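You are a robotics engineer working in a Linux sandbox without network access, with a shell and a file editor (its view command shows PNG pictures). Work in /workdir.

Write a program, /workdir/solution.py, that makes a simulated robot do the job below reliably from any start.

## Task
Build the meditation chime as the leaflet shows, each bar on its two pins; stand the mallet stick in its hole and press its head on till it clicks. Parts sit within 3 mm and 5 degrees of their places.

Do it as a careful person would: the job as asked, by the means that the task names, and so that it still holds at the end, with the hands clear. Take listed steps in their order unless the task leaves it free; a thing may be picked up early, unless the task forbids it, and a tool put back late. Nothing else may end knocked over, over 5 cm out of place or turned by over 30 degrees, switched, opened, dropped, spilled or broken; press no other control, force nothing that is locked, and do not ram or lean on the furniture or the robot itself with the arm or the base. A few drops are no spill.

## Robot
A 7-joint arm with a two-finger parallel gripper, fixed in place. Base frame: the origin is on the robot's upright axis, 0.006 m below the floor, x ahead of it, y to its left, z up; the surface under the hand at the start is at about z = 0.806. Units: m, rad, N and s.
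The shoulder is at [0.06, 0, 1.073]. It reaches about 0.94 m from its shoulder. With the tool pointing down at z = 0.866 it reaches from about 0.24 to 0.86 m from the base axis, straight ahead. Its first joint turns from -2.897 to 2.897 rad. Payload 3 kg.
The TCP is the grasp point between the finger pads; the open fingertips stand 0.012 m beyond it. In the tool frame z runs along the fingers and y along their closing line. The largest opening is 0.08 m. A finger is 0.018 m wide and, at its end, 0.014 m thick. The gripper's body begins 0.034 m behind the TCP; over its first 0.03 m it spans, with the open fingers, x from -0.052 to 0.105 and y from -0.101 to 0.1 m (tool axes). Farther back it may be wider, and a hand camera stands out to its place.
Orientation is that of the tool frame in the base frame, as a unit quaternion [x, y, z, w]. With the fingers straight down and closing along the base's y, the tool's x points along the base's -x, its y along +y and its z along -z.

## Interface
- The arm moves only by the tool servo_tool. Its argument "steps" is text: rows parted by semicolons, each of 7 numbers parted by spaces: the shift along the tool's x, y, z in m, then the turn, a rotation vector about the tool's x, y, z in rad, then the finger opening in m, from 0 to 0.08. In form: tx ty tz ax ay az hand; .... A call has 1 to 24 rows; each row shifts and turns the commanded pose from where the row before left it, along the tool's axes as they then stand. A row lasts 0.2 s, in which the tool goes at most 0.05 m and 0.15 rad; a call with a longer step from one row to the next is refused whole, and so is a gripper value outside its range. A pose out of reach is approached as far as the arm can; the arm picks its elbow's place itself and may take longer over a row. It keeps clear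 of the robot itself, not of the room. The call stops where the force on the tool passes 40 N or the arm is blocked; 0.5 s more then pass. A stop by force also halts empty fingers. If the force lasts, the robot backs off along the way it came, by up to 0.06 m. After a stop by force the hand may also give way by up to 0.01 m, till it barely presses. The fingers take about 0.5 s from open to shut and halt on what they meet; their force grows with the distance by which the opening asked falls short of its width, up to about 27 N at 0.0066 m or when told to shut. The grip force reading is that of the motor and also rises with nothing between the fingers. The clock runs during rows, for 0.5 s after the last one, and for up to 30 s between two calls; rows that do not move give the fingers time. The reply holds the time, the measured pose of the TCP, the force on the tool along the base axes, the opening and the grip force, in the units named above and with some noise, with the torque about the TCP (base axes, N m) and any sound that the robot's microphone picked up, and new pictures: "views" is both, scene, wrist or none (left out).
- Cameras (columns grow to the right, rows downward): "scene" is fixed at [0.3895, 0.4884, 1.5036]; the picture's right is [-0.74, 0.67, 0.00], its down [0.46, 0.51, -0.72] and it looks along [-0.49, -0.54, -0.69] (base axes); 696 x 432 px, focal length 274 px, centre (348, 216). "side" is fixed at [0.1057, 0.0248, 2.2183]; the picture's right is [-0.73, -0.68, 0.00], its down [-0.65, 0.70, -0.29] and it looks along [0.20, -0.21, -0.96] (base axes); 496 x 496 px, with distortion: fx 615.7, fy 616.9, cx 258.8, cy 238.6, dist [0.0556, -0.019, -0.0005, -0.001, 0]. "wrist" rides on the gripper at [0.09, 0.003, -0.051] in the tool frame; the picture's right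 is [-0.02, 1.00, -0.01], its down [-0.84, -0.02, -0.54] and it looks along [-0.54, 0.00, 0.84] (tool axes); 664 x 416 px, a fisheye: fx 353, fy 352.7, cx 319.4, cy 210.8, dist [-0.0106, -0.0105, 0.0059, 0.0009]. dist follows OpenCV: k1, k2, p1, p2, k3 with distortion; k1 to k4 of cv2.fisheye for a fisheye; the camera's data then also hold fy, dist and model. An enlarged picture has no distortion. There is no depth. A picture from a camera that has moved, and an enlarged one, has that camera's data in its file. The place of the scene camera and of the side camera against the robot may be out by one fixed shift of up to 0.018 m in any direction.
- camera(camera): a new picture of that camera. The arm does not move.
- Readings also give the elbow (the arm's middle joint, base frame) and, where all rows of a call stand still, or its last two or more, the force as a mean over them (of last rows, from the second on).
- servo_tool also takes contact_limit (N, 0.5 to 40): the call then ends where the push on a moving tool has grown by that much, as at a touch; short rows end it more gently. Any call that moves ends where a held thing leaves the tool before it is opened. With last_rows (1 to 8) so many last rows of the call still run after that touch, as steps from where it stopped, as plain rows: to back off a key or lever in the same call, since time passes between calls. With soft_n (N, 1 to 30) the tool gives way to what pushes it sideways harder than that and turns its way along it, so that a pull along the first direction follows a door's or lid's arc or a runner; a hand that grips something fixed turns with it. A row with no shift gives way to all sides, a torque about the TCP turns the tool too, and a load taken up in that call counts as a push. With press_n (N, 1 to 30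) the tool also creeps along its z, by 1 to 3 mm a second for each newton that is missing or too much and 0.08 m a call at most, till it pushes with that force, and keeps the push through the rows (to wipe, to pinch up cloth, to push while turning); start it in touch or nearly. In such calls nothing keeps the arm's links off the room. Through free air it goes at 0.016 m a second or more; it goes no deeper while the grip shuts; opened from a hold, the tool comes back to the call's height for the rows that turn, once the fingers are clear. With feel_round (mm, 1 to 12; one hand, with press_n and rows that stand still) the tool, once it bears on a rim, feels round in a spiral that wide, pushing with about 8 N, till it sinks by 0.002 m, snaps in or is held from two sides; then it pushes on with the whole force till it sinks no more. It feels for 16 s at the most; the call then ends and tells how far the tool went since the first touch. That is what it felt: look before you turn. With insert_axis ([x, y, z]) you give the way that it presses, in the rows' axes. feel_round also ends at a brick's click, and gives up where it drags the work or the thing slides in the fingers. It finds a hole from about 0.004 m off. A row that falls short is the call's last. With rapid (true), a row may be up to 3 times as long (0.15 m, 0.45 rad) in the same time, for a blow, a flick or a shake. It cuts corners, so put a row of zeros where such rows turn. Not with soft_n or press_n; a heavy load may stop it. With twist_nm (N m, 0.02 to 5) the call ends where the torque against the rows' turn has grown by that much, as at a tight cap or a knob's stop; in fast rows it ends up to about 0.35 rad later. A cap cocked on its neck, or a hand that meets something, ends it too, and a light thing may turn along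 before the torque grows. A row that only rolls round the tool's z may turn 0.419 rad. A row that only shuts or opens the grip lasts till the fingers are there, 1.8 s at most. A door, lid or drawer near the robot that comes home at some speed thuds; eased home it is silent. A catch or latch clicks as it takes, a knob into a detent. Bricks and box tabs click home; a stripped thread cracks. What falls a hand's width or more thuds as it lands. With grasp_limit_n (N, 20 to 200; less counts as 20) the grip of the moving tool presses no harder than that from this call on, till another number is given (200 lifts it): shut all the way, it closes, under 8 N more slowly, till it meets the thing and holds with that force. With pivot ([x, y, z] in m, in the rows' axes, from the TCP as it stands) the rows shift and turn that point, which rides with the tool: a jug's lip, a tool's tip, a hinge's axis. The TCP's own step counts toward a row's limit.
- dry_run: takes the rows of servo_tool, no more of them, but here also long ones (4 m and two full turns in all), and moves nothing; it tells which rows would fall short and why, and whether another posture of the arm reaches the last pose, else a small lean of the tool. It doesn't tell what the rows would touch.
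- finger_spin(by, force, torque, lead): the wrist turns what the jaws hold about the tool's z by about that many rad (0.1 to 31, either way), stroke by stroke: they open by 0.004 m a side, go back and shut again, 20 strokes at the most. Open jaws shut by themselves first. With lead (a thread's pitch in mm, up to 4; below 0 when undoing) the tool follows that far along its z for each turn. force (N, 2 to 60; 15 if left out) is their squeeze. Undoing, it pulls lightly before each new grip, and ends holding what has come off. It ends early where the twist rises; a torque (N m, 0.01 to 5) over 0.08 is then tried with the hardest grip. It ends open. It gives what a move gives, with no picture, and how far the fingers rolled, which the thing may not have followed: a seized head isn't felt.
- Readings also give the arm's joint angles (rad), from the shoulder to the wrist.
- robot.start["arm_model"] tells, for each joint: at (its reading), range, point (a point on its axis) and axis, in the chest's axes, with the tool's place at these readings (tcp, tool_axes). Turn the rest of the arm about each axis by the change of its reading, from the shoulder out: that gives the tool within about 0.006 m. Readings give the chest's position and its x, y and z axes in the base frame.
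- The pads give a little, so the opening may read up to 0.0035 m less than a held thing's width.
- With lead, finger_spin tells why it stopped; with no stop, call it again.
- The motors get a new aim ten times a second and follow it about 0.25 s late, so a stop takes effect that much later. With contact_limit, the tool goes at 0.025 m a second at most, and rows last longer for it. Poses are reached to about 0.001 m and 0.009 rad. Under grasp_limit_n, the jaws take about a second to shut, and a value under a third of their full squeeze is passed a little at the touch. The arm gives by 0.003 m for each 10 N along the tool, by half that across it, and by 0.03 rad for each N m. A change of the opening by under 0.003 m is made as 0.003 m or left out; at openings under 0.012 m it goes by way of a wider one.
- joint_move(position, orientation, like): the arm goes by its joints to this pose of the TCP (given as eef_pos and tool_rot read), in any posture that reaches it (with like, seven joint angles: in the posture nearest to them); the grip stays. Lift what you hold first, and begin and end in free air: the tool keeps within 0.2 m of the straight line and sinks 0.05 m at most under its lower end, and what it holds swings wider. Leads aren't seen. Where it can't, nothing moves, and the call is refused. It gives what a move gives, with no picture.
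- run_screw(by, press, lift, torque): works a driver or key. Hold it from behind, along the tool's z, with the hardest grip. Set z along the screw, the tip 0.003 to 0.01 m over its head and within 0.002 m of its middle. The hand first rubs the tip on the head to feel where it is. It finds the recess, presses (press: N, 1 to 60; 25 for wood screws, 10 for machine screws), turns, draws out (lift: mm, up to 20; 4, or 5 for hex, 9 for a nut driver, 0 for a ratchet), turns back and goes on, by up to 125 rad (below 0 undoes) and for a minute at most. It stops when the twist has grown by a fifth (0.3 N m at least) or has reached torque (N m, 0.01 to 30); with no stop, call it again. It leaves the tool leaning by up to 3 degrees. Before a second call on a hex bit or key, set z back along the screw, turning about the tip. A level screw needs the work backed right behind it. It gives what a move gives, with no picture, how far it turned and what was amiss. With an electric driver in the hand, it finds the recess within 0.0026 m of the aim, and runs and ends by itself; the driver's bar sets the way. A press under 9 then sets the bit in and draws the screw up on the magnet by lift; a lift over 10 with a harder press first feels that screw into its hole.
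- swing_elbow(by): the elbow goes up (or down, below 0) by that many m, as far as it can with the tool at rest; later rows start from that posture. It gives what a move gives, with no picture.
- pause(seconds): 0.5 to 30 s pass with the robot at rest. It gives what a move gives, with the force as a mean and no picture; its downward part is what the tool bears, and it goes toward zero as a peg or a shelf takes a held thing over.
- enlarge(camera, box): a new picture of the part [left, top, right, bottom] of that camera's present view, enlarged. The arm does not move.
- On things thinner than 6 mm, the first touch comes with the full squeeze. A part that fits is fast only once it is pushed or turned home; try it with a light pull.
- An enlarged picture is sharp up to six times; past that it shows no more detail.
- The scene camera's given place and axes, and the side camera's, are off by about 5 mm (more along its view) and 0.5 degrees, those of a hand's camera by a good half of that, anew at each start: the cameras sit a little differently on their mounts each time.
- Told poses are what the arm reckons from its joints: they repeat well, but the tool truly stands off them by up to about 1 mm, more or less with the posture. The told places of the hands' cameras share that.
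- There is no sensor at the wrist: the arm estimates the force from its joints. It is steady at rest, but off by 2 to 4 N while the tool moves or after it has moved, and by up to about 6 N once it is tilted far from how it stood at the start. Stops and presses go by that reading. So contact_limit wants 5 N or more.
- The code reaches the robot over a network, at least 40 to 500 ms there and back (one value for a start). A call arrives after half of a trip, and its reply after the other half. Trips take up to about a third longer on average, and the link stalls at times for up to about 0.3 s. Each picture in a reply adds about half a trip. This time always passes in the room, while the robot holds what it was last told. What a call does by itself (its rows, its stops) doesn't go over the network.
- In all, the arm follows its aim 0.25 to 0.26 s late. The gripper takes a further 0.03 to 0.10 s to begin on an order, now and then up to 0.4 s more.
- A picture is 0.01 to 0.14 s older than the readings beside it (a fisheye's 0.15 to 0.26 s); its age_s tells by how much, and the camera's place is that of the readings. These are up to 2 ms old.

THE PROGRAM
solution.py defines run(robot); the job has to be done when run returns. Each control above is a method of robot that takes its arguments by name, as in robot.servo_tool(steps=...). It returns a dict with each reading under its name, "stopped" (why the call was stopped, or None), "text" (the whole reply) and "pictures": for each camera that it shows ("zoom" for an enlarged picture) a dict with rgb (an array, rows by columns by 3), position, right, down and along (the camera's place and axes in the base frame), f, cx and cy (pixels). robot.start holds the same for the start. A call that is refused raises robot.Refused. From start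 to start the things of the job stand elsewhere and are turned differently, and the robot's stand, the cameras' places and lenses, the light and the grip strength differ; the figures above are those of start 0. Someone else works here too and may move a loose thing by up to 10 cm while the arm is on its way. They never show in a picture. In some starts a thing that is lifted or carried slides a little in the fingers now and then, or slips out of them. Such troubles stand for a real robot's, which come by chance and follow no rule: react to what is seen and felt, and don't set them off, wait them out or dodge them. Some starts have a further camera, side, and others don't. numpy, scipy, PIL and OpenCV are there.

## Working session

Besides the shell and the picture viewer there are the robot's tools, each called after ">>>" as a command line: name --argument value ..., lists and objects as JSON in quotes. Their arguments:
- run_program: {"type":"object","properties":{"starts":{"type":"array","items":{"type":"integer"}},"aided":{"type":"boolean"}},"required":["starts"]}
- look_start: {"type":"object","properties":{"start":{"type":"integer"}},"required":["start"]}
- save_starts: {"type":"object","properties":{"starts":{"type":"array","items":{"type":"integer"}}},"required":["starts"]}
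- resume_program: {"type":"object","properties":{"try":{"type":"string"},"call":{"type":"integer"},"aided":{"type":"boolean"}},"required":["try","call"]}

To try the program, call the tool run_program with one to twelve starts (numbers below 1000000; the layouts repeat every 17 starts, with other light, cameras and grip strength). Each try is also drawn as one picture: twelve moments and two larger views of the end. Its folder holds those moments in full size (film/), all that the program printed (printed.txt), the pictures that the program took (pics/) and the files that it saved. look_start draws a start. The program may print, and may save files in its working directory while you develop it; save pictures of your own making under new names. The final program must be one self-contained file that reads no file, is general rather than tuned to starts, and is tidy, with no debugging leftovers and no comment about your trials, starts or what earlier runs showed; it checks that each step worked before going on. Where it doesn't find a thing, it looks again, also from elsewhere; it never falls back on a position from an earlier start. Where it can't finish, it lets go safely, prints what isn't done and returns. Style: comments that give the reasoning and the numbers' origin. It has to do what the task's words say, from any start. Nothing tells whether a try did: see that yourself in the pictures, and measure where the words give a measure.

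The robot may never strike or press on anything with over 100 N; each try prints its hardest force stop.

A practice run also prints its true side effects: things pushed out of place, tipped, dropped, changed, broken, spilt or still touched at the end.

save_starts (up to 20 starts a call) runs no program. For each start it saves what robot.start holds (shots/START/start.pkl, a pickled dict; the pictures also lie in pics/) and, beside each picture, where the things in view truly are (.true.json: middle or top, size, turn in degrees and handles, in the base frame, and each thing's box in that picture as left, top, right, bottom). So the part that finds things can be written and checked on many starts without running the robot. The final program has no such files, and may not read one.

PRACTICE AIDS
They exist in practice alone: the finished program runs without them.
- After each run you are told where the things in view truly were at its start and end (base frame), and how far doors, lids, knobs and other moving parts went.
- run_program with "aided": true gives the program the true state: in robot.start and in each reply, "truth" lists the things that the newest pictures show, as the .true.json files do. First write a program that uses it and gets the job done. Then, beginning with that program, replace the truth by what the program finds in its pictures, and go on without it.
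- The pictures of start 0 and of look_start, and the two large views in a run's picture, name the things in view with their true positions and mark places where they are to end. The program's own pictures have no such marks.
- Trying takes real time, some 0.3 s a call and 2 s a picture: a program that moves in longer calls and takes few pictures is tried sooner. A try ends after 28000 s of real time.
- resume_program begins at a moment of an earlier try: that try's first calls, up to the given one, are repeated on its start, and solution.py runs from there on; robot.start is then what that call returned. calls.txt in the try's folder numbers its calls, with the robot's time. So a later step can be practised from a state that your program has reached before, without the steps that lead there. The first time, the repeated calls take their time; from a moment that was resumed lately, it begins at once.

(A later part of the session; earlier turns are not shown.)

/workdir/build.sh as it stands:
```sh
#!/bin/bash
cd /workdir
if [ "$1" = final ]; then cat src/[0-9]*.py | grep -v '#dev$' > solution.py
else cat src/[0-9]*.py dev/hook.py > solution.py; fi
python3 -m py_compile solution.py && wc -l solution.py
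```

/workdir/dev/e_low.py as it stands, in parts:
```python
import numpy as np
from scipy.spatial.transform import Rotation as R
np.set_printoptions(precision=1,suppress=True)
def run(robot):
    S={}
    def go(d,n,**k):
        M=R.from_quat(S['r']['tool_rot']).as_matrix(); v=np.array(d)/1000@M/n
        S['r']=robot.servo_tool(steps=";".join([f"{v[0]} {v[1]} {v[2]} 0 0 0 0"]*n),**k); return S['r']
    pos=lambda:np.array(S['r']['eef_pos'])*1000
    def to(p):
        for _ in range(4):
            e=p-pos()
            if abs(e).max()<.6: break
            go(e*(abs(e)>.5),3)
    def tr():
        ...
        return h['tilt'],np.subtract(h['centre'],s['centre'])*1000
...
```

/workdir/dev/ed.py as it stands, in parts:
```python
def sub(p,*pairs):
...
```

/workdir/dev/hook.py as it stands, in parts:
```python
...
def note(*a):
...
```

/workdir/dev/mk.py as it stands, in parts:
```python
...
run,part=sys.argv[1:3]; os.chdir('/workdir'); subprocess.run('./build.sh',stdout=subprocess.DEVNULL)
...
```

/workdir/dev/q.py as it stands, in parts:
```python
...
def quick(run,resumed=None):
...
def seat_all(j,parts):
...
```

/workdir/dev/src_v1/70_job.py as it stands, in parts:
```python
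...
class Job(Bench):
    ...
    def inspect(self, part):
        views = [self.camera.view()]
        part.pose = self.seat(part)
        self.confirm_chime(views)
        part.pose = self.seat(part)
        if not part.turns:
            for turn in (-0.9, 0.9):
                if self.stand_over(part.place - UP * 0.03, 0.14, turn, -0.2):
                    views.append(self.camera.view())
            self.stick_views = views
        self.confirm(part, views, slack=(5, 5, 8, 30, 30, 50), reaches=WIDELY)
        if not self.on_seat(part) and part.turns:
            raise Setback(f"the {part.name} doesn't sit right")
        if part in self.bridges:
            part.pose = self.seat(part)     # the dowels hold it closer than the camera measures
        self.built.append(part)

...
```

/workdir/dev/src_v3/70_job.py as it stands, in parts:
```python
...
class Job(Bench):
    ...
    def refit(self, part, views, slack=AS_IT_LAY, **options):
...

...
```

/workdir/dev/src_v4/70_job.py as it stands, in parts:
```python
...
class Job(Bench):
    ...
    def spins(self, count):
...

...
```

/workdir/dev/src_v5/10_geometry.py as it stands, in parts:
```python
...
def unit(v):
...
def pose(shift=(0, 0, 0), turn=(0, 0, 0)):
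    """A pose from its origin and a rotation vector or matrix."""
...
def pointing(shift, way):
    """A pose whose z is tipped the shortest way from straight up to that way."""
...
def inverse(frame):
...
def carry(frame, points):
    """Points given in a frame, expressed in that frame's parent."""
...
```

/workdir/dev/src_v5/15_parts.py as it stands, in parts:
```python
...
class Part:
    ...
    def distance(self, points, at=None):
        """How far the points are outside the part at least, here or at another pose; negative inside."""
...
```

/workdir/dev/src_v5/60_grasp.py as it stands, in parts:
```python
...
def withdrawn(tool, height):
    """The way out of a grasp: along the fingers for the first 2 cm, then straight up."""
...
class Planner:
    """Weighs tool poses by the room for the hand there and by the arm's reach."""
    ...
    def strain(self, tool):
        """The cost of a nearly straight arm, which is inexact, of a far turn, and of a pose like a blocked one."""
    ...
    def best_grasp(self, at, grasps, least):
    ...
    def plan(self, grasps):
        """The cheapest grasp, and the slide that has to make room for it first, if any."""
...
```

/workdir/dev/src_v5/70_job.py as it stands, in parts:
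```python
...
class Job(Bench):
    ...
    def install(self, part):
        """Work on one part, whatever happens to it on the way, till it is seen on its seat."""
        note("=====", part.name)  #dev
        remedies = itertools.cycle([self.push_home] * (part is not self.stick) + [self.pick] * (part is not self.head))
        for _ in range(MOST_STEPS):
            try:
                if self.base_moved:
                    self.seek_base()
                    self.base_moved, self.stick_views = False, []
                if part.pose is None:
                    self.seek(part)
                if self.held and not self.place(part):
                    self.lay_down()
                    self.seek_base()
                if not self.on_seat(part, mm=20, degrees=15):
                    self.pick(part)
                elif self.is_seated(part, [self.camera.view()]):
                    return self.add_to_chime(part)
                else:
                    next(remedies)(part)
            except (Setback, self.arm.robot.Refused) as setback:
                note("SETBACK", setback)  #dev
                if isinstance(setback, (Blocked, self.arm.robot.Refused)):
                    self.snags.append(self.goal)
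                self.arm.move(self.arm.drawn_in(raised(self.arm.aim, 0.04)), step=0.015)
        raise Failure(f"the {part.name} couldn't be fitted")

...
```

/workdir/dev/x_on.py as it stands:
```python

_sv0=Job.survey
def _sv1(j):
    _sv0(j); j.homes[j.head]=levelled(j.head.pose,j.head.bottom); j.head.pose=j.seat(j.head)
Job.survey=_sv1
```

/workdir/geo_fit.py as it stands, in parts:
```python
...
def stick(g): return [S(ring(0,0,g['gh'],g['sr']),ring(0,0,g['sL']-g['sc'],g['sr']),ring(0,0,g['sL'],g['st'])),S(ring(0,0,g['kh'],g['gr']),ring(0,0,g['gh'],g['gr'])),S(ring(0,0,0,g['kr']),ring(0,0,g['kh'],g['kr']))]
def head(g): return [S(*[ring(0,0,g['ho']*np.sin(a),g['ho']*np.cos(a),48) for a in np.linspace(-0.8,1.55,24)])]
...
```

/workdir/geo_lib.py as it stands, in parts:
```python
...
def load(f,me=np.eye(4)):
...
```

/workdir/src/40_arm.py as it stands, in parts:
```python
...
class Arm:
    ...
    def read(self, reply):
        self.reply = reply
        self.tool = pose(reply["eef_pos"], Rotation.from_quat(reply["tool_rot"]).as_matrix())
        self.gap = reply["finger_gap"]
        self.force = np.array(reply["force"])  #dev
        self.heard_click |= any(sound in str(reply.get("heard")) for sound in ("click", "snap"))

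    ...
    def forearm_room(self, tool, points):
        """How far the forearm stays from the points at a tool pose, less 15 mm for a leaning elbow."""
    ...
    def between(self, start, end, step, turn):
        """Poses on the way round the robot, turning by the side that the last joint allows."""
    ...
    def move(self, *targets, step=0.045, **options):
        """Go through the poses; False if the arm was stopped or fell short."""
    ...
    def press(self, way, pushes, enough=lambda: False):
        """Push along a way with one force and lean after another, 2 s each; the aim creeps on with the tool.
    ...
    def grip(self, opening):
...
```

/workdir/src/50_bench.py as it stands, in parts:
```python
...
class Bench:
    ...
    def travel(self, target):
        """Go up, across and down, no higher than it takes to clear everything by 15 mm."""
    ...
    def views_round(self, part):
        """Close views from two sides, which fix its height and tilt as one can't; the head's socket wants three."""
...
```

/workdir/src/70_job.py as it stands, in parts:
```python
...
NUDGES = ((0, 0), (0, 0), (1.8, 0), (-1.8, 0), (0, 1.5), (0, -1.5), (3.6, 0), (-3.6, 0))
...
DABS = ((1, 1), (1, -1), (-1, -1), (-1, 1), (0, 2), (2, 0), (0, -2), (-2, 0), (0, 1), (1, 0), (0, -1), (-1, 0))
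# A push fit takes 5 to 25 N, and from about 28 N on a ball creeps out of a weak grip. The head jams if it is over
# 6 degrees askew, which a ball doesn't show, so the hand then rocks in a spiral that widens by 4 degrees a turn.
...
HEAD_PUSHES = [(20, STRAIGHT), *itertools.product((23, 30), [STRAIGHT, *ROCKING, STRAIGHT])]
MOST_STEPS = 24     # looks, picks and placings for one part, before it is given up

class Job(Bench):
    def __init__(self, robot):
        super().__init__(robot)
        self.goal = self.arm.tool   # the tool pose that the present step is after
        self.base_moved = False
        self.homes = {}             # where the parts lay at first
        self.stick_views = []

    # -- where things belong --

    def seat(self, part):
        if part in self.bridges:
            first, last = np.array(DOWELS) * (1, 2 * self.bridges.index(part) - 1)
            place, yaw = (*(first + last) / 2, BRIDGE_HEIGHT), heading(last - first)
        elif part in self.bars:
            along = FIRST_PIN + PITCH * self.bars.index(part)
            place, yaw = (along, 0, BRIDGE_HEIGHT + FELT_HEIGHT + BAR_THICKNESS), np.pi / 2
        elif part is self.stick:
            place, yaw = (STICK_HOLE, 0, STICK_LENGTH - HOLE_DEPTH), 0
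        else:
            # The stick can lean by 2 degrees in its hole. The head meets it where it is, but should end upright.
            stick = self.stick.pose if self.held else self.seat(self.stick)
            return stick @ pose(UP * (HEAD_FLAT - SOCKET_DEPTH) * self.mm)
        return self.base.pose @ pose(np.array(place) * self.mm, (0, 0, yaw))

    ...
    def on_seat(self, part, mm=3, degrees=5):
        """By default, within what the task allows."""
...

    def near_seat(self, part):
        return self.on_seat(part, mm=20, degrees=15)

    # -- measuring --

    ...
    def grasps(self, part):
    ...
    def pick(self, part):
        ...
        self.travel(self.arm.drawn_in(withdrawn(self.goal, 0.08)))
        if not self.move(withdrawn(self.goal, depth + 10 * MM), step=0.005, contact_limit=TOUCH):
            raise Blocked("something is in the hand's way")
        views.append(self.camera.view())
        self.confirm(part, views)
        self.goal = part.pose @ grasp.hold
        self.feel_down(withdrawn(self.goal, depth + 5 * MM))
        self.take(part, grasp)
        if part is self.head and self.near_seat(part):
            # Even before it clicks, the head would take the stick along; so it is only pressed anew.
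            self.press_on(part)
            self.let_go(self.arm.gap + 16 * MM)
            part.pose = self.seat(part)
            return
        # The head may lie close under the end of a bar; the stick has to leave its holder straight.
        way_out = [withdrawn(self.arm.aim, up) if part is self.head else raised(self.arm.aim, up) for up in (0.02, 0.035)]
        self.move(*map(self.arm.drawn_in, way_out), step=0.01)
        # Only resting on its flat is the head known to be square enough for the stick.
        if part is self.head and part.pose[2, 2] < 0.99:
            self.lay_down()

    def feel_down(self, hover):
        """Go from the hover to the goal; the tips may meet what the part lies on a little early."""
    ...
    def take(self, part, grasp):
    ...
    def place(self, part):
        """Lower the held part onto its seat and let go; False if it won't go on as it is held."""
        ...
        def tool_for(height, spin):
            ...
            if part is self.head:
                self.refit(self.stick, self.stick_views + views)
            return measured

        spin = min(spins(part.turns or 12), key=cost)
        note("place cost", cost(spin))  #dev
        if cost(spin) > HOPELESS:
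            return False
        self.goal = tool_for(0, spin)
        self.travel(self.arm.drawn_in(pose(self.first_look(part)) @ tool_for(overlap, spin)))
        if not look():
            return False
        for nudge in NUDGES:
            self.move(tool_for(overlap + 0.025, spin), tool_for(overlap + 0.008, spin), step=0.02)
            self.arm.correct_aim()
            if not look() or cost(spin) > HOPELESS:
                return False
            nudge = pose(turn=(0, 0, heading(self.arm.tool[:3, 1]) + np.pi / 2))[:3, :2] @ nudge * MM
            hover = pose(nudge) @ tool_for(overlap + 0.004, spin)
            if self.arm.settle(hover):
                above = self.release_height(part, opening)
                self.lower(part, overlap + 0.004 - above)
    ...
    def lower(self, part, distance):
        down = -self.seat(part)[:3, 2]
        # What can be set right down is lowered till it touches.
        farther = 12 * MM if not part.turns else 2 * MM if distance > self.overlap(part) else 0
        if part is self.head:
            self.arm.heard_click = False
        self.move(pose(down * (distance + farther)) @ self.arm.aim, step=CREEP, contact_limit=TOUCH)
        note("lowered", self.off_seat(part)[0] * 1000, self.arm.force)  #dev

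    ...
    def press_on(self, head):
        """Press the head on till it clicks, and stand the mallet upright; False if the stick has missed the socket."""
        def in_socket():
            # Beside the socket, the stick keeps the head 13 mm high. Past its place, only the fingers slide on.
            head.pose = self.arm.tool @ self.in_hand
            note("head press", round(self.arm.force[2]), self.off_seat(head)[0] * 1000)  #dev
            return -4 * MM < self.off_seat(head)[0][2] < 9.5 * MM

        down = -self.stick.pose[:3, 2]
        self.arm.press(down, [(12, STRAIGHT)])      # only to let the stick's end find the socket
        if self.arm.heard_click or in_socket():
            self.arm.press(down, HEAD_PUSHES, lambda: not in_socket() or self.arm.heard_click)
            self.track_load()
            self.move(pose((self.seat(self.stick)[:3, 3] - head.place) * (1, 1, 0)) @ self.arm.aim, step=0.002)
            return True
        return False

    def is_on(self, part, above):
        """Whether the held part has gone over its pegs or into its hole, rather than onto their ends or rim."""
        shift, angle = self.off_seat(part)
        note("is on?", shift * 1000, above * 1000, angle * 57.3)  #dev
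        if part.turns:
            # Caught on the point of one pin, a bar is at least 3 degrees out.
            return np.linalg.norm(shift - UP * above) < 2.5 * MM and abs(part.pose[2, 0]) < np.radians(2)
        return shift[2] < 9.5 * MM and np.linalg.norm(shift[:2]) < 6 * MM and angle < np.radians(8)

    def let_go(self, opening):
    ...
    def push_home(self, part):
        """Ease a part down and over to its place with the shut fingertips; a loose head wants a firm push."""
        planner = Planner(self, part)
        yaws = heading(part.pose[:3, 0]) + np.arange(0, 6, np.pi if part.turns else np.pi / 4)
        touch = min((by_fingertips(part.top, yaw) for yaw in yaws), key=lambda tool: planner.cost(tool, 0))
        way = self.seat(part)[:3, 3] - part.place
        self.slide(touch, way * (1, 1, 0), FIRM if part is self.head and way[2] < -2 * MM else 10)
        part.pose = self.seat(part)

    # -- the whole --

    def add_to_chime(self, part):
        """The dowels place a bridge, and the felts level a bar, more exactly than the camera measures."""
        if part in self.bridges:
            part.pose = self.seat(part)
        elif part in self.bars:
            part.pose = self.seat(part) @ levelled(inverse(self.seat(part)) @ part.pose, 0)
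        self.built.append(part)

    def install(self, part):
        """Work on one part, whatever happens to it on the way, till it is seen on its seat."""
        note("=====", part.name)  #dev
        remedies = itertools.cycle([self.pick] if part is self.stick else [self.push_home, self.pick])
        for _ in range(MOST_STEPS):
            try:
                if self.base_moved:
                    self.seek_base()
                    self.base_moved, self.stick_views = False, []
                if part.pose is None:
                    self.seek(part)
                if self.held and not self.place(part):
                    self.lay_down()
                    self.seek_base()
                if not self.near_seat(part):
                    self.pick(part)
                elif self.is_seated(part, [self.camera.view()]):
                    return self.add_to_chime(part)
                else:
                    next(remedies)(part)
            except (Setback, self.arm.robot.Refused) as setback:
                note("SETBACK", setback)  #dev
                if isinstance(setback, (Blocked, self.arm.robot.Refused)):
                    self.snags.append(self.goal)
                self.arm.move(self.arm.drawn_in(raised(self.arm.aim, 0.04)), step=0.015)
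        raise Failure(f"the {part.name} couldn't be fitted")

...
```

>>> resume_program --try "023_start30" --call 455 --aided true

```text
start 30: the program ran to its end; ended at 999 s after 71 calls; force stops 0; side effects: ch head is still touched; picture: runs/050_start30/film.png
truly, at the start (base frame, m): chime base middle [0.534, 0.177, 0.824], turned -79.0 degrees; pin bridge middle [0.706, 0.246, 0.825], turned 88.0 degrees; pin bridge middle [0.762, 0.231, 0.825], turned 95.0 degrees; chime bar middle [0.475, 0.592, 0.82], turned -103.0 degrees; chime bar middle [0.568, -0.23, 0.82], turned 107.0 degrees; chime bar middle [0.538, -0.171, 0.82], turned 88.0 degrees; chime bar middle [0.534, -0.133, 0.82], turned 87.0 degrees; chime bar middle [0.491, 0.477, 0.82], turned -78.0 degrees; chime bar middle [0.511, 0.404, 0.82], turned 82.0 degrees; chime bar middle [0.508, 0.533, 0.82], turned -83.0 degrees; chime bar middle [0.527, -0.053, 0.82], turned -80.0 degrees; mallet stick middle [0.756, 0.064, 0.887], turned -75.0 degrees; mallet head middle [0.681, 0.435, 0.82], turned -100.0 degrees; bridge board middle [0.736, 0.236, 0.813], turned -86.0 degrees; bar board middle [0.495, 0.511, 0.807], turned -83.0 degrees
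truly, at the end (base frame, m): chime base middle [0.534, 0.177, 0.824], turned -79.0 degrees; pin bridge middle [0.493, 0.184, 0.856], turned 104.0 degrees; pin bridge middle [0.569, 0.199, 0.856], turned 98.0 degrees; chime bar middle [0.507, 0.317, 0.864], turned -79.0 degrees; chime bar middle [0.514, 0.281, 0.864], turned 101.0 degrees; chime bar middle [0.52, 0.245, 0.864], turned 101.0 degrees; chime bar middle [0.528, 0.209, 0.864], turned 101.0 degrees; chime bar middle [0.535, 0.174, 0.864], turned -79.0 degrees; chime bar middle [0.542, 0.138, 0.864], turned 101.0 degrees; chime bar middle [0.548, 0.103, 0.864], turned -79.0 degrees; chime bar middle [0.556, 0.066, 0.864], turned -79.0 degrees; mallet stick middle [0.563, 0.024, 0.9], turned -93.0 degrees; mallet head middle [0.562, 0.024, 0.99], turned -117.0 degrees; bar board middle [0.548, -0.149, 0.807], turned -86.0 degrees; add key middle [0.728, -0.148, 0.857], slid to -0.0 (shut 0.0, open 0.002); start key middle [0.731, -0.188, 0.857], slid to -0.0 (shut 0.0, open 0.002)
truly, parts that move: add key slides from 0 (shut) to 2 (open) mm: -0 at the start, -0 to -0 on the way, -0 at the end; start key slides from 0 (shut) to 2 (open) mm: -0 at the start, -0 to -0 on the way, -0 at the end
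[0. 0.] [  0.6  -0.3 -10.8] 1.9 0 [ 0.  0. 89.] 
[0.4 1.1] [  0.7   0.9 -10.9] 2.0 0 [ 0.  0. 89.] 
[0.6 0.7] [  0.4   1.4 -10.4] 0.9 0 [ 0.  1. 89.] 
[0.7 0.3] [  1.3  -0.2 -10.7] 2.6 0 [-1.  0. 89.] 
[-0.9 -0.3] [ -0.6  -0.3 -10.5] 1.8 0 [-1.  0. 89.] 
[-0.2 -1.3] [  0.3  -1.4 -10.6] 2.2 0 [-1. -1. 89.] 
[-0.2  2.1] [  0.4   1.9 -10.3] 2.0 0 [ 0.  0. 89.] 
[2.2 0.3] [  2.2   0.1 -10.3] 0.7 0 [ 0.  0. 89.] 
[-1.9  0.5] [ -2.1  -0.1 -10.3] 1.7 0 [-2.  0. 88.] 
[ 0.2 -2. ] [  0.3  -1.9 -10.1] 1.2 0 [-1.  0. 89.] 
[-0.1  3.2] [ -0.1   3.  -10.1] 2.1 0 [-1.  1. 88.] 
[ 3.2 -0.3] [  3.6   0.  -10. ] 1.9 0 [ 1.  0. 90.] 
[-0.3 -3. ] [  0.3  -2.6 -10. ] 2.3 0 [ 0. -1. 89.] 
[ 0.2 -0.2] [  0.4   0.  -10.1] 1.8 0 [ 0.  0. 89.]
```

```bash
cd /workdir; cat > dev/e_low2.py <<'E'
    M=lambda:None
    to(p0+(*OFF,0)); print(pos()-p0,*tr())
    for k in range(12):
        r=go((0,0,-1),2); print(k,pos()-p0,r['force'],*tr())
E
(cat dev/e_low.py; echo "STEP=1.5; LIM=8; OFFS=((0,0),)") > solution.py
```

```text
(no output)
```

>>> resume_program --try "023_start30" --call 455 --aided true

```text
start 30: the program ran to its end; ended at 851 s after 4 calls; force stops 0; side effects: ch head is still touched; picture: runs/051_start30/film.png
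truly, at the start (base frame, m): chime base middle [0.534, 0.177, 0.824], turned -79.0 degrees; pin bridge middle [0.706, 0.246, 0.825], turned 88.0 degrees; pin bridge middle [0.762, 0.231, 0.825], turned 95.0 degrees; chime bar middle [0.475, 0.592, 0.82], turned -103.0 degrees; chime bar middle [0.568, -0.23, 0.82], turned 107.0 degrees; chime bar middle [0.538, -0.171, 0.82], turned 88.0 degrees; chime bar middle [0.534, -0.133, 0.82], turned 87.0 degrees; chime bar middle [0.491, 0.477, 0.82], turned -78.0 degrees; chime bar middle [0.511, 0.404, 0.82], turned 82.0 degrees; chime bar middle [0.508, 0.533, 0.82], turned -83.0 degrees; chime bar middle [0.527, -0.053, 0.82], turned -80.0 degrees; mallet stick middle [0.756, 0.064, 0.887], turned -75.0 degrees; mallet head middle [0.681, 0.435, 0.82], turned -100.0 degrees; bridge board middle [0.736, 0.236, 0.813], turned -86.0 degrees; bar board middle [0.495, 0.511, 0.807], turned -83.0 degrees
truly, at the end (base frame, m): chime base middle [0.534, 0.177, 0.824], turned -79.0 degrees; pin bridge middle [0.493, 0.184, 0.856], turned 104.0 degrees; pin bridge middle [0.569, 0.199, 0.856], turned 98.0 degrees; chime bar middle [0.507, 0.317, 0.864], turned -79.0 degrees; chime bar middle [0.514, 0.281, 0.864], turned 101.0 degrees; chime bar middle [0.52, 0.245, 0.864], turned 101.0 degrees; chime bar middle [0.528, 0.209, 0.864], turned 101.0 degrees; chime bar middle [0.535, 0.174, 0.864], turned -79.0 degrees; chime bar middle [0.542, 0.138, 0.864], turned 101.0 degrees; chime bar middle [0.548, 0.103, 0.864], turned -79.0 degrees; chime bar middle [0.556, 0.066, 0.864], turned -79.0 degrees; mallet stick middle [0.563, 0.025, 0.901], turned -93.0 degrees; mallet head middle [0.563, 0.024, 0.99], turned -117.0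 degrees; bar board middle [0.548, -0.149, 0.807], turned -86.0 degrees; add key middle [0.728, -0.148, 0.857], slid to -0.0 (shut 0.0, open 0.002); start key middle [0.731, -0.188, 0.857], slid to -0.0 (shut 0.0, open 0.002)
truly, parts that move: add key slides from 0 (shut) to 2 (open) mm: -0 at the start, -0 to -0 on the way, -0 at the end; start key slides from 0 (shut) to 2 (open) mm: -0 at the start, -0 to -0 on the way, -0 at the end
[0. 0.] [ 0.6 -0.5 -9.8] 1.3 0 [ 0.  0. 89.]
```

```bash
cd /workdir && (cat dev/e_low.py dev/e_low2.py; echo "OFFS=(); OFF=(1.3,1.3)") > solution.py
```

```text
(no output)
```

>>> resume_program --try "023_start30" --call 455 --aided true

```text
start 30: the program ran to its end; ended at 864 s after 27 calls; force stops 0; side effects: ch head is still touched; picture: runs/052_start30/film.png
truly, at the start (base frame, m): chime base middle [0.534, 0.177, 0.824], turned -79.0 degrees; pin bridge middle [0.706, 0.246, 0.825], turned 88.0 degrees; pin bridge middle [0.762, 0.231, 0.825], turned 95.0 degrees; chime bar middle [0.475, 0.592, 0.82], turned -103.0 degrees; chime bar middle [0.568, -0.23, 0.82], turned 107.0 degrees; chime bar middle [0.538, -0.171, 0.82], turned 88.0 degrees; chime bar middle [0.534, -0.133, 0.82], turned 87.0 degrees; chime bar middle [0.491, 0.477, 0.82], turned -78.0 degrees; chime bar middle [0.511, 0.404, 0.82], turned 82.0 degrees; chime bar middle [0.508, 0.533, 0.82], turned -83.0 degrees; chime bar middle [0.527, -0.053, 0.82], turned -80.0 degrees; mallet stick middle [0.756, 0.064, 0.887], turned -75.0 degrees; mallet head middle [0.681, 0.435, 0.82], turned -100.0 degrees; bridge board middle [0.736, 0.236, 0.813], turned -86.0 degrees; bar board middle [0.495, 0.511, 0.807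], turned -83.0 degrees
truly, at the end (base frame, m): chime base middle [0.534, 0.177, 0.824], turned -79.0 degrees; pin bridge middle [0.493, 0.184, 0.856], turned 104.0 degrees; pin bridge middle [0.569, 0.199, 0.856], turned 98.0 degrees; chime bar middle [0.507, 0.317, 0.864], turned -79.0 degrees; chime bar middle [0.514, 0.281, 0.864], turned 101.0 degrees; chime bar middle [0.52, 0.245, 0.864], turned 101.0 degrees; chime bar middle [0.528, 0.209, 0.864], turned 101.0 degrees; chime bar middle [0.535, 0.174, 0.864], turned -79.0 degrees; chime bar middle [0.542, 0.138, 0.864], turned 101.0 degrees; chime bar middle [0.548, 0.103, 0.864], turned -79.0 degrees; chime bar middle [0.556, 0.066, 0.864], turned -79.0 degrees; mallet stick middle [0.564, 0.025, 0.89], turned -93.0 degrees; mallet head middle [0.564, 0.025, 0.98], turned -117.0 degrees; bar board middle [0.548, -0.149, 0.807], turned -86.0 degrees; add key middle [0.728, -0.148, 0.857], slid to -0.0 (shut 0.0, open 0.002); start key middle [0.731, -0.188, 0.857], slid to -0.0 (shut 0.0, open 0.002)
truly, parts that move: add key slides from 0 (shut) to 2 (open) mm: -0 at the start, -0 to -0 on the way, -0 at the end; start key slides from 0 (shut) to 2 (open) mm: -0 at the start, -0 to -0 on the way, -0 at the end
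[1.8 1.1 0.1] 1 [  1.   1. 100.]
0 [ 1.9  1.  -0.9] [-1.2, -1.5, 1.9] 1 [ 1.  0. 99.]
1 [ 1.6  1.1 -2.2] [-1.2, -1.4, 2.1] 1 [ 1.  0. 97.]
2 [ 1.7  1.1 -3.2] [-1.3, -1.8, 2.3] 1 [ 1.  0. 96.]
3 [ 1.6  1.1 -4.1] [-1.0, -2.0, 2.6] 1 [ 1.  0. 95.]
4 [ 1.7  1.2 -5.2] [-0.7, -2.1, 2.2] 1 [ 1.  0. 94.]
5 [ 1.7  1.1 -6.2] [-0.3, -2.2, 1.9] 1 [ 1.  1. 93.]
6 [ 1.7  1.3 -6.8] [-0.3, -2.0, 2.6] 1 [ 0.  1. 93.]
7 [ 1.7  1.3 -7.3] [-0.4, -2.2, 3.9] 1 [ 0.  1. 92.]
8 [ 1.9  1.3 -7.6] [-0.4, -2.3, 4.9] 1 [ 0.  1. 92.]
9 [ 2.   1.3 -8.2] [-0.5, -2.2, 5.8] 1 [ 0.  1. 91.]
10 [ 1.6  0.8 -8.6] [-0.2, -2.0, 6.1] 1 [ 0.  0. 91.]
11 [ 1.7  0.8 -9.1] [-0.5, -2.0, 7.7] 1 [ 0.  0. 90.]
```

```bash
cd /workdir; cat > solution.py <<'E'
def run(robot):
    print([t['tilt'] for t in robot.camera(camera="wrist")['truth'] if t['name']=='mallet head'])
E
python3 - <<'E'
import pickle
st,C=pickle.load(open('/workdir/runs/023_start30/calls.pkl','rb'))
for i in (453,454,455):
    n,kw,r=C[i]; print(kw['steps'][:70],kw['steps'].count(';'),r['eef_pos'],r['tool_rot'],r['finger_gap'],r['time'])
E
```

```text
-0.000180 -0.000527 0.003062 -0.000982 0.000446 -0.022381 0.000000;0.0 1 [0.5628, 0.0244, 0.9923] [-0.236, 0.972, -0.005, -0.007] 0.0284 844.0
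-0.000000 0.000000 0.000000 0.000065 -0.000022 -0.006286 0.000000;0.00 1 [0.5628, 0.0243, 0.9923] [-0.241, 0.97, -0.005, -0.007] 0.0279 845.1
-0.000019 0.000001 0.001498 -0.000000 -0.000000 -0.000000 0.000000;-0. 20 [0.5632, 0.0235, 0.9829] [-0.241, 0.97, -0.006, -0.006] 0.0279 847.8
```

>>> resume_program --try "036_start209" --call 654 --aided true

```text
start 209: the program ran to its end; ended at 1374 s after 1 calls; force stops 0; side effects: ch head is still touched; picture: runs/053_start209/film.png
truly, at the start (base frame, m): chime base middle [0.411, 0.385, 0.82], turned -45.0 degrees; pin bridge middle [0.518, 0.459, 0.821], turned 131.0 degrees; pin bridge middle [0.554, 0.522, 0.821], turned 130.0 degrees; chime bar middle [0.169, 0.593, 0.816], turned 132.0 degrees; chime bar middle [0.08, 0.692, 0.816], turned 136.0 degrees; chime bar middle [0.595, 0.173, 0.816], turned 134.0 degrees; chime bar middle [0.678, 0.061, 0.816], turned -47.0 degrees; chime bar middle [0.554, 0.212, 0.816], turned 151.0 degrees; chime bar middle [0.64, 0.124, 0.816], turned 145.0 degrees; chime bar middle [0.206, 0.543, 0.816], turned 131.0 degrees; chime bar middle [0.147, 0.655, 0.816], turned -65.0 degrees; mallet stick middle [0.637, 0.351, 0.879], turned 18.0 degrees; mallet head middle [0.427, 0.801, 0.808], turned 95.0 degrees; bar board middle [0.155, 0.621, 0.804], turned -49.0 degrees
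truly, at the end (base frame, m): chime base middle [0.411, 0.385, 0.82], turned -45.0 degrees; pin bridge middle [0.376, 0.369, 0.85], turned 138.0 degrees; pin bridge middle [0.427, 0.42, 0.85], turned 132.0 degrees; chime bar middle [0.317, 0.48, 0.857], turned 135.0 degrees; chime bar middle [0.34, 0.455, 0.857], turned 135.0 degrees; chime bar middle [0.365, 0.431, 0.857], turned 135.0 degrees; chime bar middle [0.39, 0.406, 0.857], turned -45.0 degrees; chime bar middle [0.414, 0.382, 0.857], turned 135.0 degrees; chime bar middle [0.438, 0.358, 0.857], turned 135.0 degrees; chime bar middle [0.462, 0.334, 0.857], turned 135.0 degrees; chime bar middle [0.486, 0.309, 0.857], turned -45.0 degrees; mallet stick middle [0.515, 0.283, 0.882], turned 9.0 degrees; mallet head middle [0.515, 0.283, 0.976], turned 48.0 degrees; bar board middle [0.616, 0.127, 0.804], turned -47.0 degrees; bridge board middle [0.544, 0.491, 0.81], turned -51.0 degrees; add key middle [0.756, 0.229, 0.855], slid to -0.0 (shut 0.0, open 0.002)
truly, parts that move: middle bench drawer slides from 0 (shut) to 360 (open) mm: 0 at the start, 0 to 0 on the way, 0 at the end; add key slides from 0 (shut) to 2 (open) mm: -0 at the start, -0 to -0 on the way, -0 at the end; start key slides from 0 (shut) to 2 (open) mm: -0 at the start, -0 to -0 on the way, -0 at the end; mat spray trigger turns from 0 (shut) to 20 (open) degrees: -0 at the start, -0 to -0 on the way, -0 at the end; clear key slides from 0 (shut) to 2 (open) mm: -0 at the start, -0 to -0 on the way, -0 at the end
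[11]
```

>>> resume_program --try "036_start215" --call 340 --aided true

```text
start 215: the program ran to its end; ended at 564 s after 1 calls; force stops 0; side effects: ch head is still touched; picture: runs/054_start215/film.png
truly, at the start (base frame, m): chime base middle [0.34, 0.431, 0.818], turned -44.0 degrees; pin bridge middle [0.462, 0.503, 0.818], turned 130.0 degrees; pin bridge middle [0.475, 0.549, 0.818], turned 133.0 degrees; chime bar middle [0.521, 0.194, 0.814], turned 112.0 degrees; chime bar middle [0.123, 0.62, 0.814], turned 152.0 degrees; chime bar middle [0.495, 0.236, 0.814], turned -57.0 degrees; chime bar middle [0.154, 0.58, 0.814], turned -43.0 degrees; chime bar middle [0.074, 0.638, 0.814], turned -34.0 degrees; chime bar middle [0.578, 0.062, 0.814], turned 129.0 degrees; chime bar middle [0.016, 0.671, 0.814], turned -3.0 degrees; chime bar middle [0.539, 0.12, 0.814], turned -72.0 degrees; mallet stick middle [0.598, 0.396, 0.876], turned 14.0 degrees; mallet head middle [0.316, 0.821, 0.806], turned -34.0 degrees; bar board middle [0.086, 0.639, 0.802], turned -35.0 degrees; yoga block middle [0.19, 0.888, 0.907], turned -60.0 degrees
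truly, at the end (base frame, m): chime base middle [0.34, 0.431, 0.818], turned -44.0 degrees; pin bridge middle [0.306, 0.416, 0.847], turned 139.0 degrees; pin bridge middle [0.355, 0.466, 0.847], turned 133.0 degrees; chime bar middle [0.246, 0.524, 0.854], turned 136.0 degrees; chime bar middle [0.27, 0.5, 0.854], turned 136.0 degrees; chime bar middle [0.293, 0.477, 0.854], turned -44.0 degrees; chime bar middle [0.317, 0.453, 0.854], turned -44.0 degrees; chime bar middle [0.343, 0.429, 0.854], turned -44.0 degrees; chime bar middle [0.367, 0.406, 0.854], turned 136.0 degrees; chime bar middle [0.392, 0.381, 0.854], turned -44.0 degrees; chime bar middle [0.416, 0.358, 0.854], turned -44.0 degrees; mallet stick middle [0.444, 0.331, 0.879], turned 32.0 degrees; mallet head middle [0.444, 0.332, 0.97], turned -76.0 degrees; add key middle [0.656, 0.266, 0.852], slid to -0.0 (shut 0.0, open 0.002); bridge board middle [0.479, 0.53, 0.807], turned -49.0 degrees; bar board middle [0.537, 0.148, 0.802], turned -58.0 degrees
truly, parts that move: start key slides from 0 (shut) to 2 (open) mm: -0 at the start, -0 to -0 on the way, -0 at the end; clear key slides from 0 (shut) to 2 (open) mm: -0 at the start, -0 to -0 on the way, -0 at the end; middle bench drawer slides from 0 (shut) to 360 (open) mm: 39.5 at the start, 39.5 to 39.5 on the way, 39.5 at the end; mat spray trigger turns from 0 (shut) to 20 (open) degrees: -0 at the start, -0 to -0 on the way, -0 at the end; add key slides from 0 (shut) to 2 (open) mm: -0 at the start, -0 to -0 on the way, -0 at the end
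[7]
```

```bash
cd /workdir; python3 - <<'E'
import sys; sys.path.insert(0,'dev')
from ed import *
between('70_job.py','# A push fit takes 5 to 25 N, and from','MOST_STEPS','''# Force and lean of the pushes on the head. A push fit takes 5 to 25 N; from about 28 N on, a ball creeps in a weak grip.
# The head jams if it is over 0.11 rad askew, which a ball doesn't show, so it is also rocked once round by that much.
HEAD_PUSHES = [(20, STRAIGHT), *((23, 0.11 * spin[:3, 0]) for spin in spins(8)), (30, STRAIGHT)]
''')
between('70_job.py','''        if part is self.head and self.near_seat(part):''','        # The head may lie close','')
between('70_job.py','''        down = -self.stick.pose[:3, 2]
        self.arm.press(down, [(12''','    def is_on(self','''        down = -self.stick.pose[:3, 2]
        self.arm.press(down, [(12, STRAIGHT)])      # only to let the stick's end find the socket
        entered = in_socket() or self.arm.heard_click
        if entered:
            self.arm.press(down, HEAD_PUSHES, lambda: not in_socket() or self.arm.heard_click)
        if self.arm.heard_click:
            self.move(pose((self.seat(self.stick)[:3, 3] - head.place) * (1, 1, 0)) @ self.arm.aim, step=0.002)
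        return entered

''')
sub('70_job.py','''    def near_seat(self, part):
        return self.on_seat(part, mm=20, degrees=15)

''','',
'''                if not self.near_seat(part):''','''                if not self.on_seat(part, mm=20, degrees=15):''',
'''[self.pick] if part is self.stick else [self.push_home, self.pick])''','''{self.stick: [self.pick], self.head: [self.press_anew]}.get(part, [self.push_home, self.pick]))''',
'''        if part is self.stick:
            self.stick_views = views
''','''        if not part.turns:
            self.stick_views = views
''',
'''    # -- the whole --
''','''    def press_anew(self, head):
        """Set the head square where it sits and press it on. Lifted off, it would take the stick along."""
        self.refit(self.stick, self.stick_views, reach=5)
        # It tips about the mouth of its socket, which puts its centre off the stick's axis.
        aside = carry(inverse(self.stick.pose), head.place)[:2] / (HEAD_FLAT * self.mm)
        axis = self.stick.pose[:3, :3] @ unit(np.r_[aside, np.sqrt(max(1 - aside @ aside, 0.5))])
        note("askew", np.degrees(np.arccos(axis @ self.stick.pose[:3, 2])))  #dev
        if self.arm.heard_click or np.linalg.norm(aside) < 0.07:
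            return self.push_home(head)
        head.pose = pointing(head.place, axis)
        grasp, _ = Planner(self, head).plan(self.grasps(head))
        self.goal, self.arm.opening = head.pose @ grasp.hold, grasp.opening
        self.travel(withdrawn(self.goal, 0.05))
        self.feel_down(withdrawn(self.goal, 0.03))
        self.take(head, grasp)
        mouth = head.place - axis * HEAD_FLAT * self.mm
        righting = pointing(mouth, self.stick.pose[:3, 2]) @ inverse(pointing(mouth, axis))
        self.move(righting @ self.arm.aim, step=MM, contact_limit=TOUCH)
        self.press_on(head)
        self.let_go(grasp.opening)
        head.pose = self.seat(head)

    # -- the whole --
''')
sub('40_arm.py','''        self.heard_click |= any(sound in str(reply.get("heard")) for sound in ("click", "snap"))''',
'''        # A push fit snaps as it goes home, and pops as it comes undone.
        heard = str(reply.get("heard"))
        self.heard_click = "pop" not in heard and (self.heard_click or "snap" in heard or "click" in heard)''')
E
sed -i "s/elif m.startswith('lowered'): out+=' L'/elif m.startswith('lowered'): out+=' L'\n        elif m.startswith('askew'): out+=f' askew{w[4][:-3]}'/" S
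cat > dev/x_tr2.py <<'E'

def _tr(j,tag):
    z=j.arm.robot.r.camera(camera="wrist"); T={t['name']:t for t in z['truth']}
    print(tag,T.get('mallet head',{}).get('tilt'),end='; ')
_po=Job.press_on; _tk=Job.take
def _po2(self,h): _tr(self,'press'); r=_po(self,h); _tr(self,'done'); return r
def _tk2(self,*a): _tr(self,'take'); _tk(self,*a)
Job.press_on=_po2; Job.take=_tk2; Job.review=lambda *a:None
E
python3 dev/mk.py 036_start209 head x_shift.py x_on.py x_tr2.py 'BASE={};LOOSE={};MOST_STEPS=4'
```

```text
call 582
```

>>> resume_program --try "036_start209" --call 669 --aided true

```text
start 209: the program ran to its end; ended at 1474 s after 33 calls; force stops 0; side effects: none; picture: runs/055_start209/film.png
truly, at the start (base frame, m): chime base middle [0.411, 0.385, 0.82], turned -45.0 degrees; pin bridge middle [0.518, 0.459, 0.821], turned 131.0 degrees; pin bridge middle [0.554, 0.522, 0.821], turned 130.0 degrees; chime bar middle [0.169, 0.593, 0.816], turned 132.0 degrees; chime bar middle [0.08, 0.692, 0.816], turned 136.0 degrees; chime bar middle [0.595, 0.173, 0.816], turned 134.0 degrees; chime bar middle [0.678, 0.061, 0.816], turned -47.0 degrees; chime bar middle [0.554, 0.212, 0.816], turned 151.0 degrees; chime bar middle [0.64, 0.124, 0.816], turned 145.0 degrees; chime bar middle [0.206, 0.543, 0.816], turned 131.0 degrees; chime bar middle [0.147, 0.655, 0.816], turned -65.0 degrees; mallet stick middle [0.637, 0.351, 0.879], turned 18.0 degrees; mallet head middle [0.427, 0.801, 0.808], turned 95.0 degrees; bar board middle [0.155, 0.621, 0.804], turned -49.0 degrees
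truly, at the end (base frame, m): chime base middle [0.411, 0.385, 0.82], turned -45.0 degrees; pin bridge middle [0.376, 0.369, 0.85], turned 138.0 degrees; pin bridge middle [0.427, 0.42, 0.85], turned 132.0 degrees; chime bar middle [0.317, 0.48, 0.857], turned 135.0 degrees; chime bar middle [0.34, 0.455, 0.857], turned 135.0 degrees; chime bar middle [0.365, 0.431, 0.857], turned 135.0 degrees; chime bar middle [0.39, 0.406, 0.857], turned -45.0 degrees; chime bar middle [0.414, 0.382, 0.857], turned 135.0 degrees; chime bar middle [0.438, 0.358, 0.857], turned 135.0 degrees; chime bar middle [0.462, 0.334, 0.857], turned 135.0 degrees; chime bar middle [0.486, 0.309, 0.857], turned -45.0 degrees; mallet stick middle [0.515, 0.283, 0.882], turned 6.0 degrees; mallet head middle [0.515, 0.283, 0.959], turned 46.0 degrees; bridge board middle [0.544, 0.491, 0.81], turned -51.0 degrees; bar board middle [0.616, 0.127, 0.804], turned -47.0 degrees; add key middle [0.756, 0.229, 0.855], slid to -0.0 (shut 0.0, open 0.002)
truly, parts that move: add key slides from 0 (shut) to 2 (open) mm: -0 at the start, -0 to -0 on the way, -0 at the end; start key slides from 0 (shut) to 2 (open) mm: -0 at the start, -0 to -0 on the way, -0 at the end
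take 13; press 1; done 1; The chime is built, and the mallet stands in its hole with its head on.
```

```bash
cd /workdir && ./S 055_start209 | cut -c1-400; python3 dev/mk.py 036_start215 head x_shift.py x_on.py x_tr2.py 'BASE={};LOOSE={};MOST_STEPS=4'
```

```text
#055_start209
p0 head: =7.7 askew12 g1 P6 P21 =0.9
call 311
```

>>> resume_program --try "036_start215" --call 355 --aided true

```text
start 215: the program ran to its end; ended at 668 s after 36 calls; force stops 0; side effects: none; picture: runs/056_start215/film.png
truly, at the start (base frame, m): chime base middle [0.34, 0.431, 0.818], turned -44.0 degrees; pin bridge middle [0.462, 0.503, 0.818], turned 130.0 degrees; pin bridge middle [0.475, 0.549, 0.818], turned 133.0 degrees; chime bar middle [0.521, 0.194, 0.814], turned 112.0 degrees; chime bar middle [0.123, 0.62, 0.814], turned 152.0 degrees; chime bar middle [0.495, 0.236, 0.814], turned -57.0 degrees; chime bar middle [0.154, 0.58, 0.814], turned -43.0 degrees; chime bar middle [0.074, 0.638, 0.814], turned -34.0 degrees; chime bar middle [0.578, 0.062, 0.814], turned 129.0 degrees; chime bar middle [0.016, 0.671, 0.814], turned -3.0 degrees; chime bar middle [0.539, 0.12, 0.814], turned -72.0 degrees; mallet stick middle [0.598, 0.396, 0.876], turned 14.0 degrees; mallet head middle [0.316, 0.821, 0.806], turned -34.0 degrees; bar board middle [0.086, 0.639, 0.802], turned -35.0 degrees; yoga block middle [0.19, 0.888, 0.907], turned -60.0 degrees
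truly, at the end (base frame, m): chime base middle [0.34, 0.432, 0.818], turned -44.0 degrees; pin bridge middle [0.306, 0.416, 0.847], turned 139.0 degrees; pin bridge middle [0.355, 0.466, 0.847], turned 133.0 degrees; chime bar middle [0.246, 0.524, 0.854], turned 136.0 degrees; chime bar middle [0.27, 0.5, 0.854], turned 136.0 degrees; chime bar middle [0.293, 0.477, 0.854], turned -44.0 degrees; chime bar middle [0.317, 0.453, 0.854], turned -44.0 degrees; chime bar middle [0.343, 0.429, 0.854], turned -44.0 degrees; chime bar middle [0.367, 0.406, 0.854], turned 136.0 degrees; chime bar middle [0.392, 0.381, 0.854], turned -44.0 degrees; chime bar middle [0.416, 0.358, 0.854], turned -44.0 degrees; mallet stick middle [0.444, 0.331, 0.879], turned 27.0 degrees; mallet head middle [0.444, 0.331, 0.955], turned -84.0 degrees; bridge board middle [0.479, 0.53, 0.807], turned -49.0 degrees; add key middle [0.656, 0.266, 0.852], slid to -0.0 (shut 0.0, open 0.002); bar board middle [0.537, 0.148, 0.802], turned -58.0 degrees
truly, parts that move: add key slides from 0 (shut) to 2 (open) mm: -0 at the start, -0 to -0 on the way, -0 at the end; start key slides from 0 (shut) to 2 (open) mm: -0 at the start, -0 to -0 on the way, -0 at the end; mat spray trigger turns from 0 (shut) to 20 (open) degrees: -0 at the start, -0 to -0 on the way, -0 at the end
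take 35; press 1; done 1; The chime is built, and the mallet stands in its hole with its head on.
```

```bash
cd /workdir && ./S 056_start215 | cut -c1-400
```

```text
#056_start215
p0 head: =9.7 askew34 g1 P7 P18 =0.9
```

```bash
cd /workdir; python3 - <<'E'
import sys; sys.path.insert(0,'dev')
from ed import *
sub('70_job.py','''        if not part.turns:
            self.stick_views = views
''','''        if part is self.stick:
            self.stick_views = views
''',
'''        self.refit(self.stick, self.stick_views, reach=5)
        # It tips''','''        views = self.views_round(head)
        for part in (head, self.stick):
            self.refit(part, views, reach=5)
        # It tips''',
'''        self.stick_views = []

    # -- where''','''        self.stick_views = []       # of the stick in its hole, as long as nothing has touched it since

    # -- where''',
'''        self.goal = tool_for(0, spin)
''','''        if part is self.head and not self.stick_views:
            self.stick_views = self.views_round(self.stick)
            self.refit(self.stick, self.stick_views, reach=5)
        self.goal = tool_for(0, spin)
''',
'''        for nudge in NUDGES:
''','''        # The socket catches from 2 mm off. If the stick misses it, the head is tipped and has to be set on its flat again.
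        for nudge in NUDGES[:1] if part is self.head else NUDGES:
''',
'''            self.arm.heard_click = False
''','''            self.arm.heard_click, self.stick_views = False, []
''')
E
./build.sh; cat dev/w.py | head -30; for r in 024_start39 024_start56 024_start73 023_start22 030_start113; do ./S $r | grep head | cut -c1-100; done; cat > dev/hc.py <<'E'
exec(open('/workdir/dev/q.py').read())
import sys
def parts(P,tool,opening):
    s=P; out=[s.strain(tool)]
    lowest=carry(tool,s.body.corners)[:,2].min(); out.append((lowest-s.bench.level)/MM)
    for piece,points in ((s.fingers(opening),s.skins),(s.body,s.skins),(s.body,s.bench.clutter),(s.fingers(opening),s.bench.clutter)):
        g=np.min([piece.distance(points,withdrawn(tool,up)) for up in (0,.02,.06)],axis=0); out.append(np.sort(g)[:8].mean()/MM)
    out.append(s.arm.forearm_room(tool,s.coarse)/MM); return np.array(out).round(0)
for run in sys.argv[1:]:
    j,view=quick(run); seat_all(j,[*j.bridges,*j.bars,j.stick]); P=Planner(j,j.head)
    c,g=P.best_grasp(j.head.pose,j.grasps(j.head),np.inf); t=j.head.pose@g.hold
    print(run,round(c),round(g.cost),j.head.place.round(3),round(np.linalg.norm((j.head.place-j.arm.shoulder)[:2]),3),(g.hold[:3,2]*57.3).round(),'strain,low,f-skin,b-skin,b-cl,f-cl,fore',parts(P,t,g.opening))
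E
python3 dev/hc.py 036_start209 023_start22 036_start215 030_start113
```

```text
2104 solution.py
"""world(run) -> Job (current source) with the saved state, and its views (1-based)"""
exec(open('/workdir/dev/replay.py').read())
for f in sorted(glob.glob('/workdir/src/[0-9]*.py'))+['/workdir/dev/hook.py']: exec(compile(open(f).read(),f,'exec'))
def world(run):
    d=pickle.load(open(f'/workdir/v/{run}.pkl','rb')); j=Job(Replay('/workdir/runs/'+run))
    j.resize(d['mm']/MM); j.level=d['level']; j.clutter=d['clutter']; j.boards=d.get('boards',j.boards); j.camera.mount_error=d['mount_error']
    for p,q in zip(j.parts,d['poses']): p.pose=q
    V=[None]
    for x in d['V']:
        v=View(x,d['mount_error'],make_hand(x['gap'],x['tool'])); v.__dict__.update({k:x.get(k) for k in ('tool','gap','poses','in_hand','truth','built','held')}); V.append(v)
    return j,V
def at(j,v):
    for p,q in zip(j.parts,v.poses): p.pose=q
    _STATE['truth_all']=v.truth
    if v.built: j.built=[j.parts[k] for k in v.built]; j.held=v.held and j.parts[v.held]; j.in_hand=v.in_hand; j.arm.tool=j.arm.aim=v.tool; j.arm.gap=v.gap
def draw(view,parts,others=(),box=None,S=460):
    im=view.rgb[...,::-1].copy(); x,y,w=box or (0,0,len(im)); im=cv2.resize(im[y:y+w,x:x+w],(S,S),interpolation=cv2.INTER_CUBIC if w<S else cv2.INTER_AREA)
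    for p in parts:
        if p.pose is None: continue
        P,T,_=visible_outline([p],view,[o for o in (*parts,*others) if o is not p and o.pose is not None])
        if not len(P): continue
        P=carry(p.pose,P); ww=nearest_edges(view,P,T@p.pose[:3,:3].T,0.4*MM,p.tint)[2]
        for q,k in zip((view.project(P)+.5-(x,y))*S/w-.5,ww): cv2.circle(im,(int(q[0]*16),int(q[1]*16)),12,(0,255,0) if k>0.25 else (255,0,255),-1,cv2.LINE_AA,4)
    return im
def sheet(ims,n,out='/workdir/v/a.png'):
    while len(ims)%n: ims.append(ims[0]*0)
    cv2.imwrite(out,np.vstack([np.hstack(ims[i:i+n]) for i in range(0,len(ims),n)]))
def log(): 
    print('\n'.join(l.split(' ',3)[3] for l in _LOG)); _LOG.clear()
p44 head: g146 L P12 P20 =0.9
p58 head: g253 L P12 P20 =1.1
p44 head: g248 L P12 P20 =0.7
p182 head: !p187:hand's way !p192:hand's way !p197:hand's way !p202:hand's way !p207:hand's way !p21
p99 head: sock15/38 !p103:head is out of reach !p106:head is out of reach !p109:head is out of reach
036_start209 220 60 [0.43 0.8  0.81] 0.881 [ 27.  18. -47.] strain,low,f-skin,b-skin,b-cl,f-cl,fore [15. 22. 34. 20. -1. -2. 11.]
023_start22 202 60 [0.43 0.8  0.81] 0.879 [ 27.  18. -47.] strain,low,f-skin,b-skin,b-cl,f-cl,fore [14. 25. 35. 23. -1. -2. 14.]
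036_start215 110 57 [0.32 0.82 0.8 ] 0.861 [ -4.  27. -50.] strain,low,f-skin,b-skin,b-cl,f-cl,fore [ 9.  1. 90. 15. -0. 10. 20.]
030_start113 63 18 [0.32 0.82 0.81] 0.86 [ -7.  27. -50.] strain,low,f-skin,b-skin,b-cl,f-cl,fore [14.  5. 97.  5.  6. 22. 27.]
```

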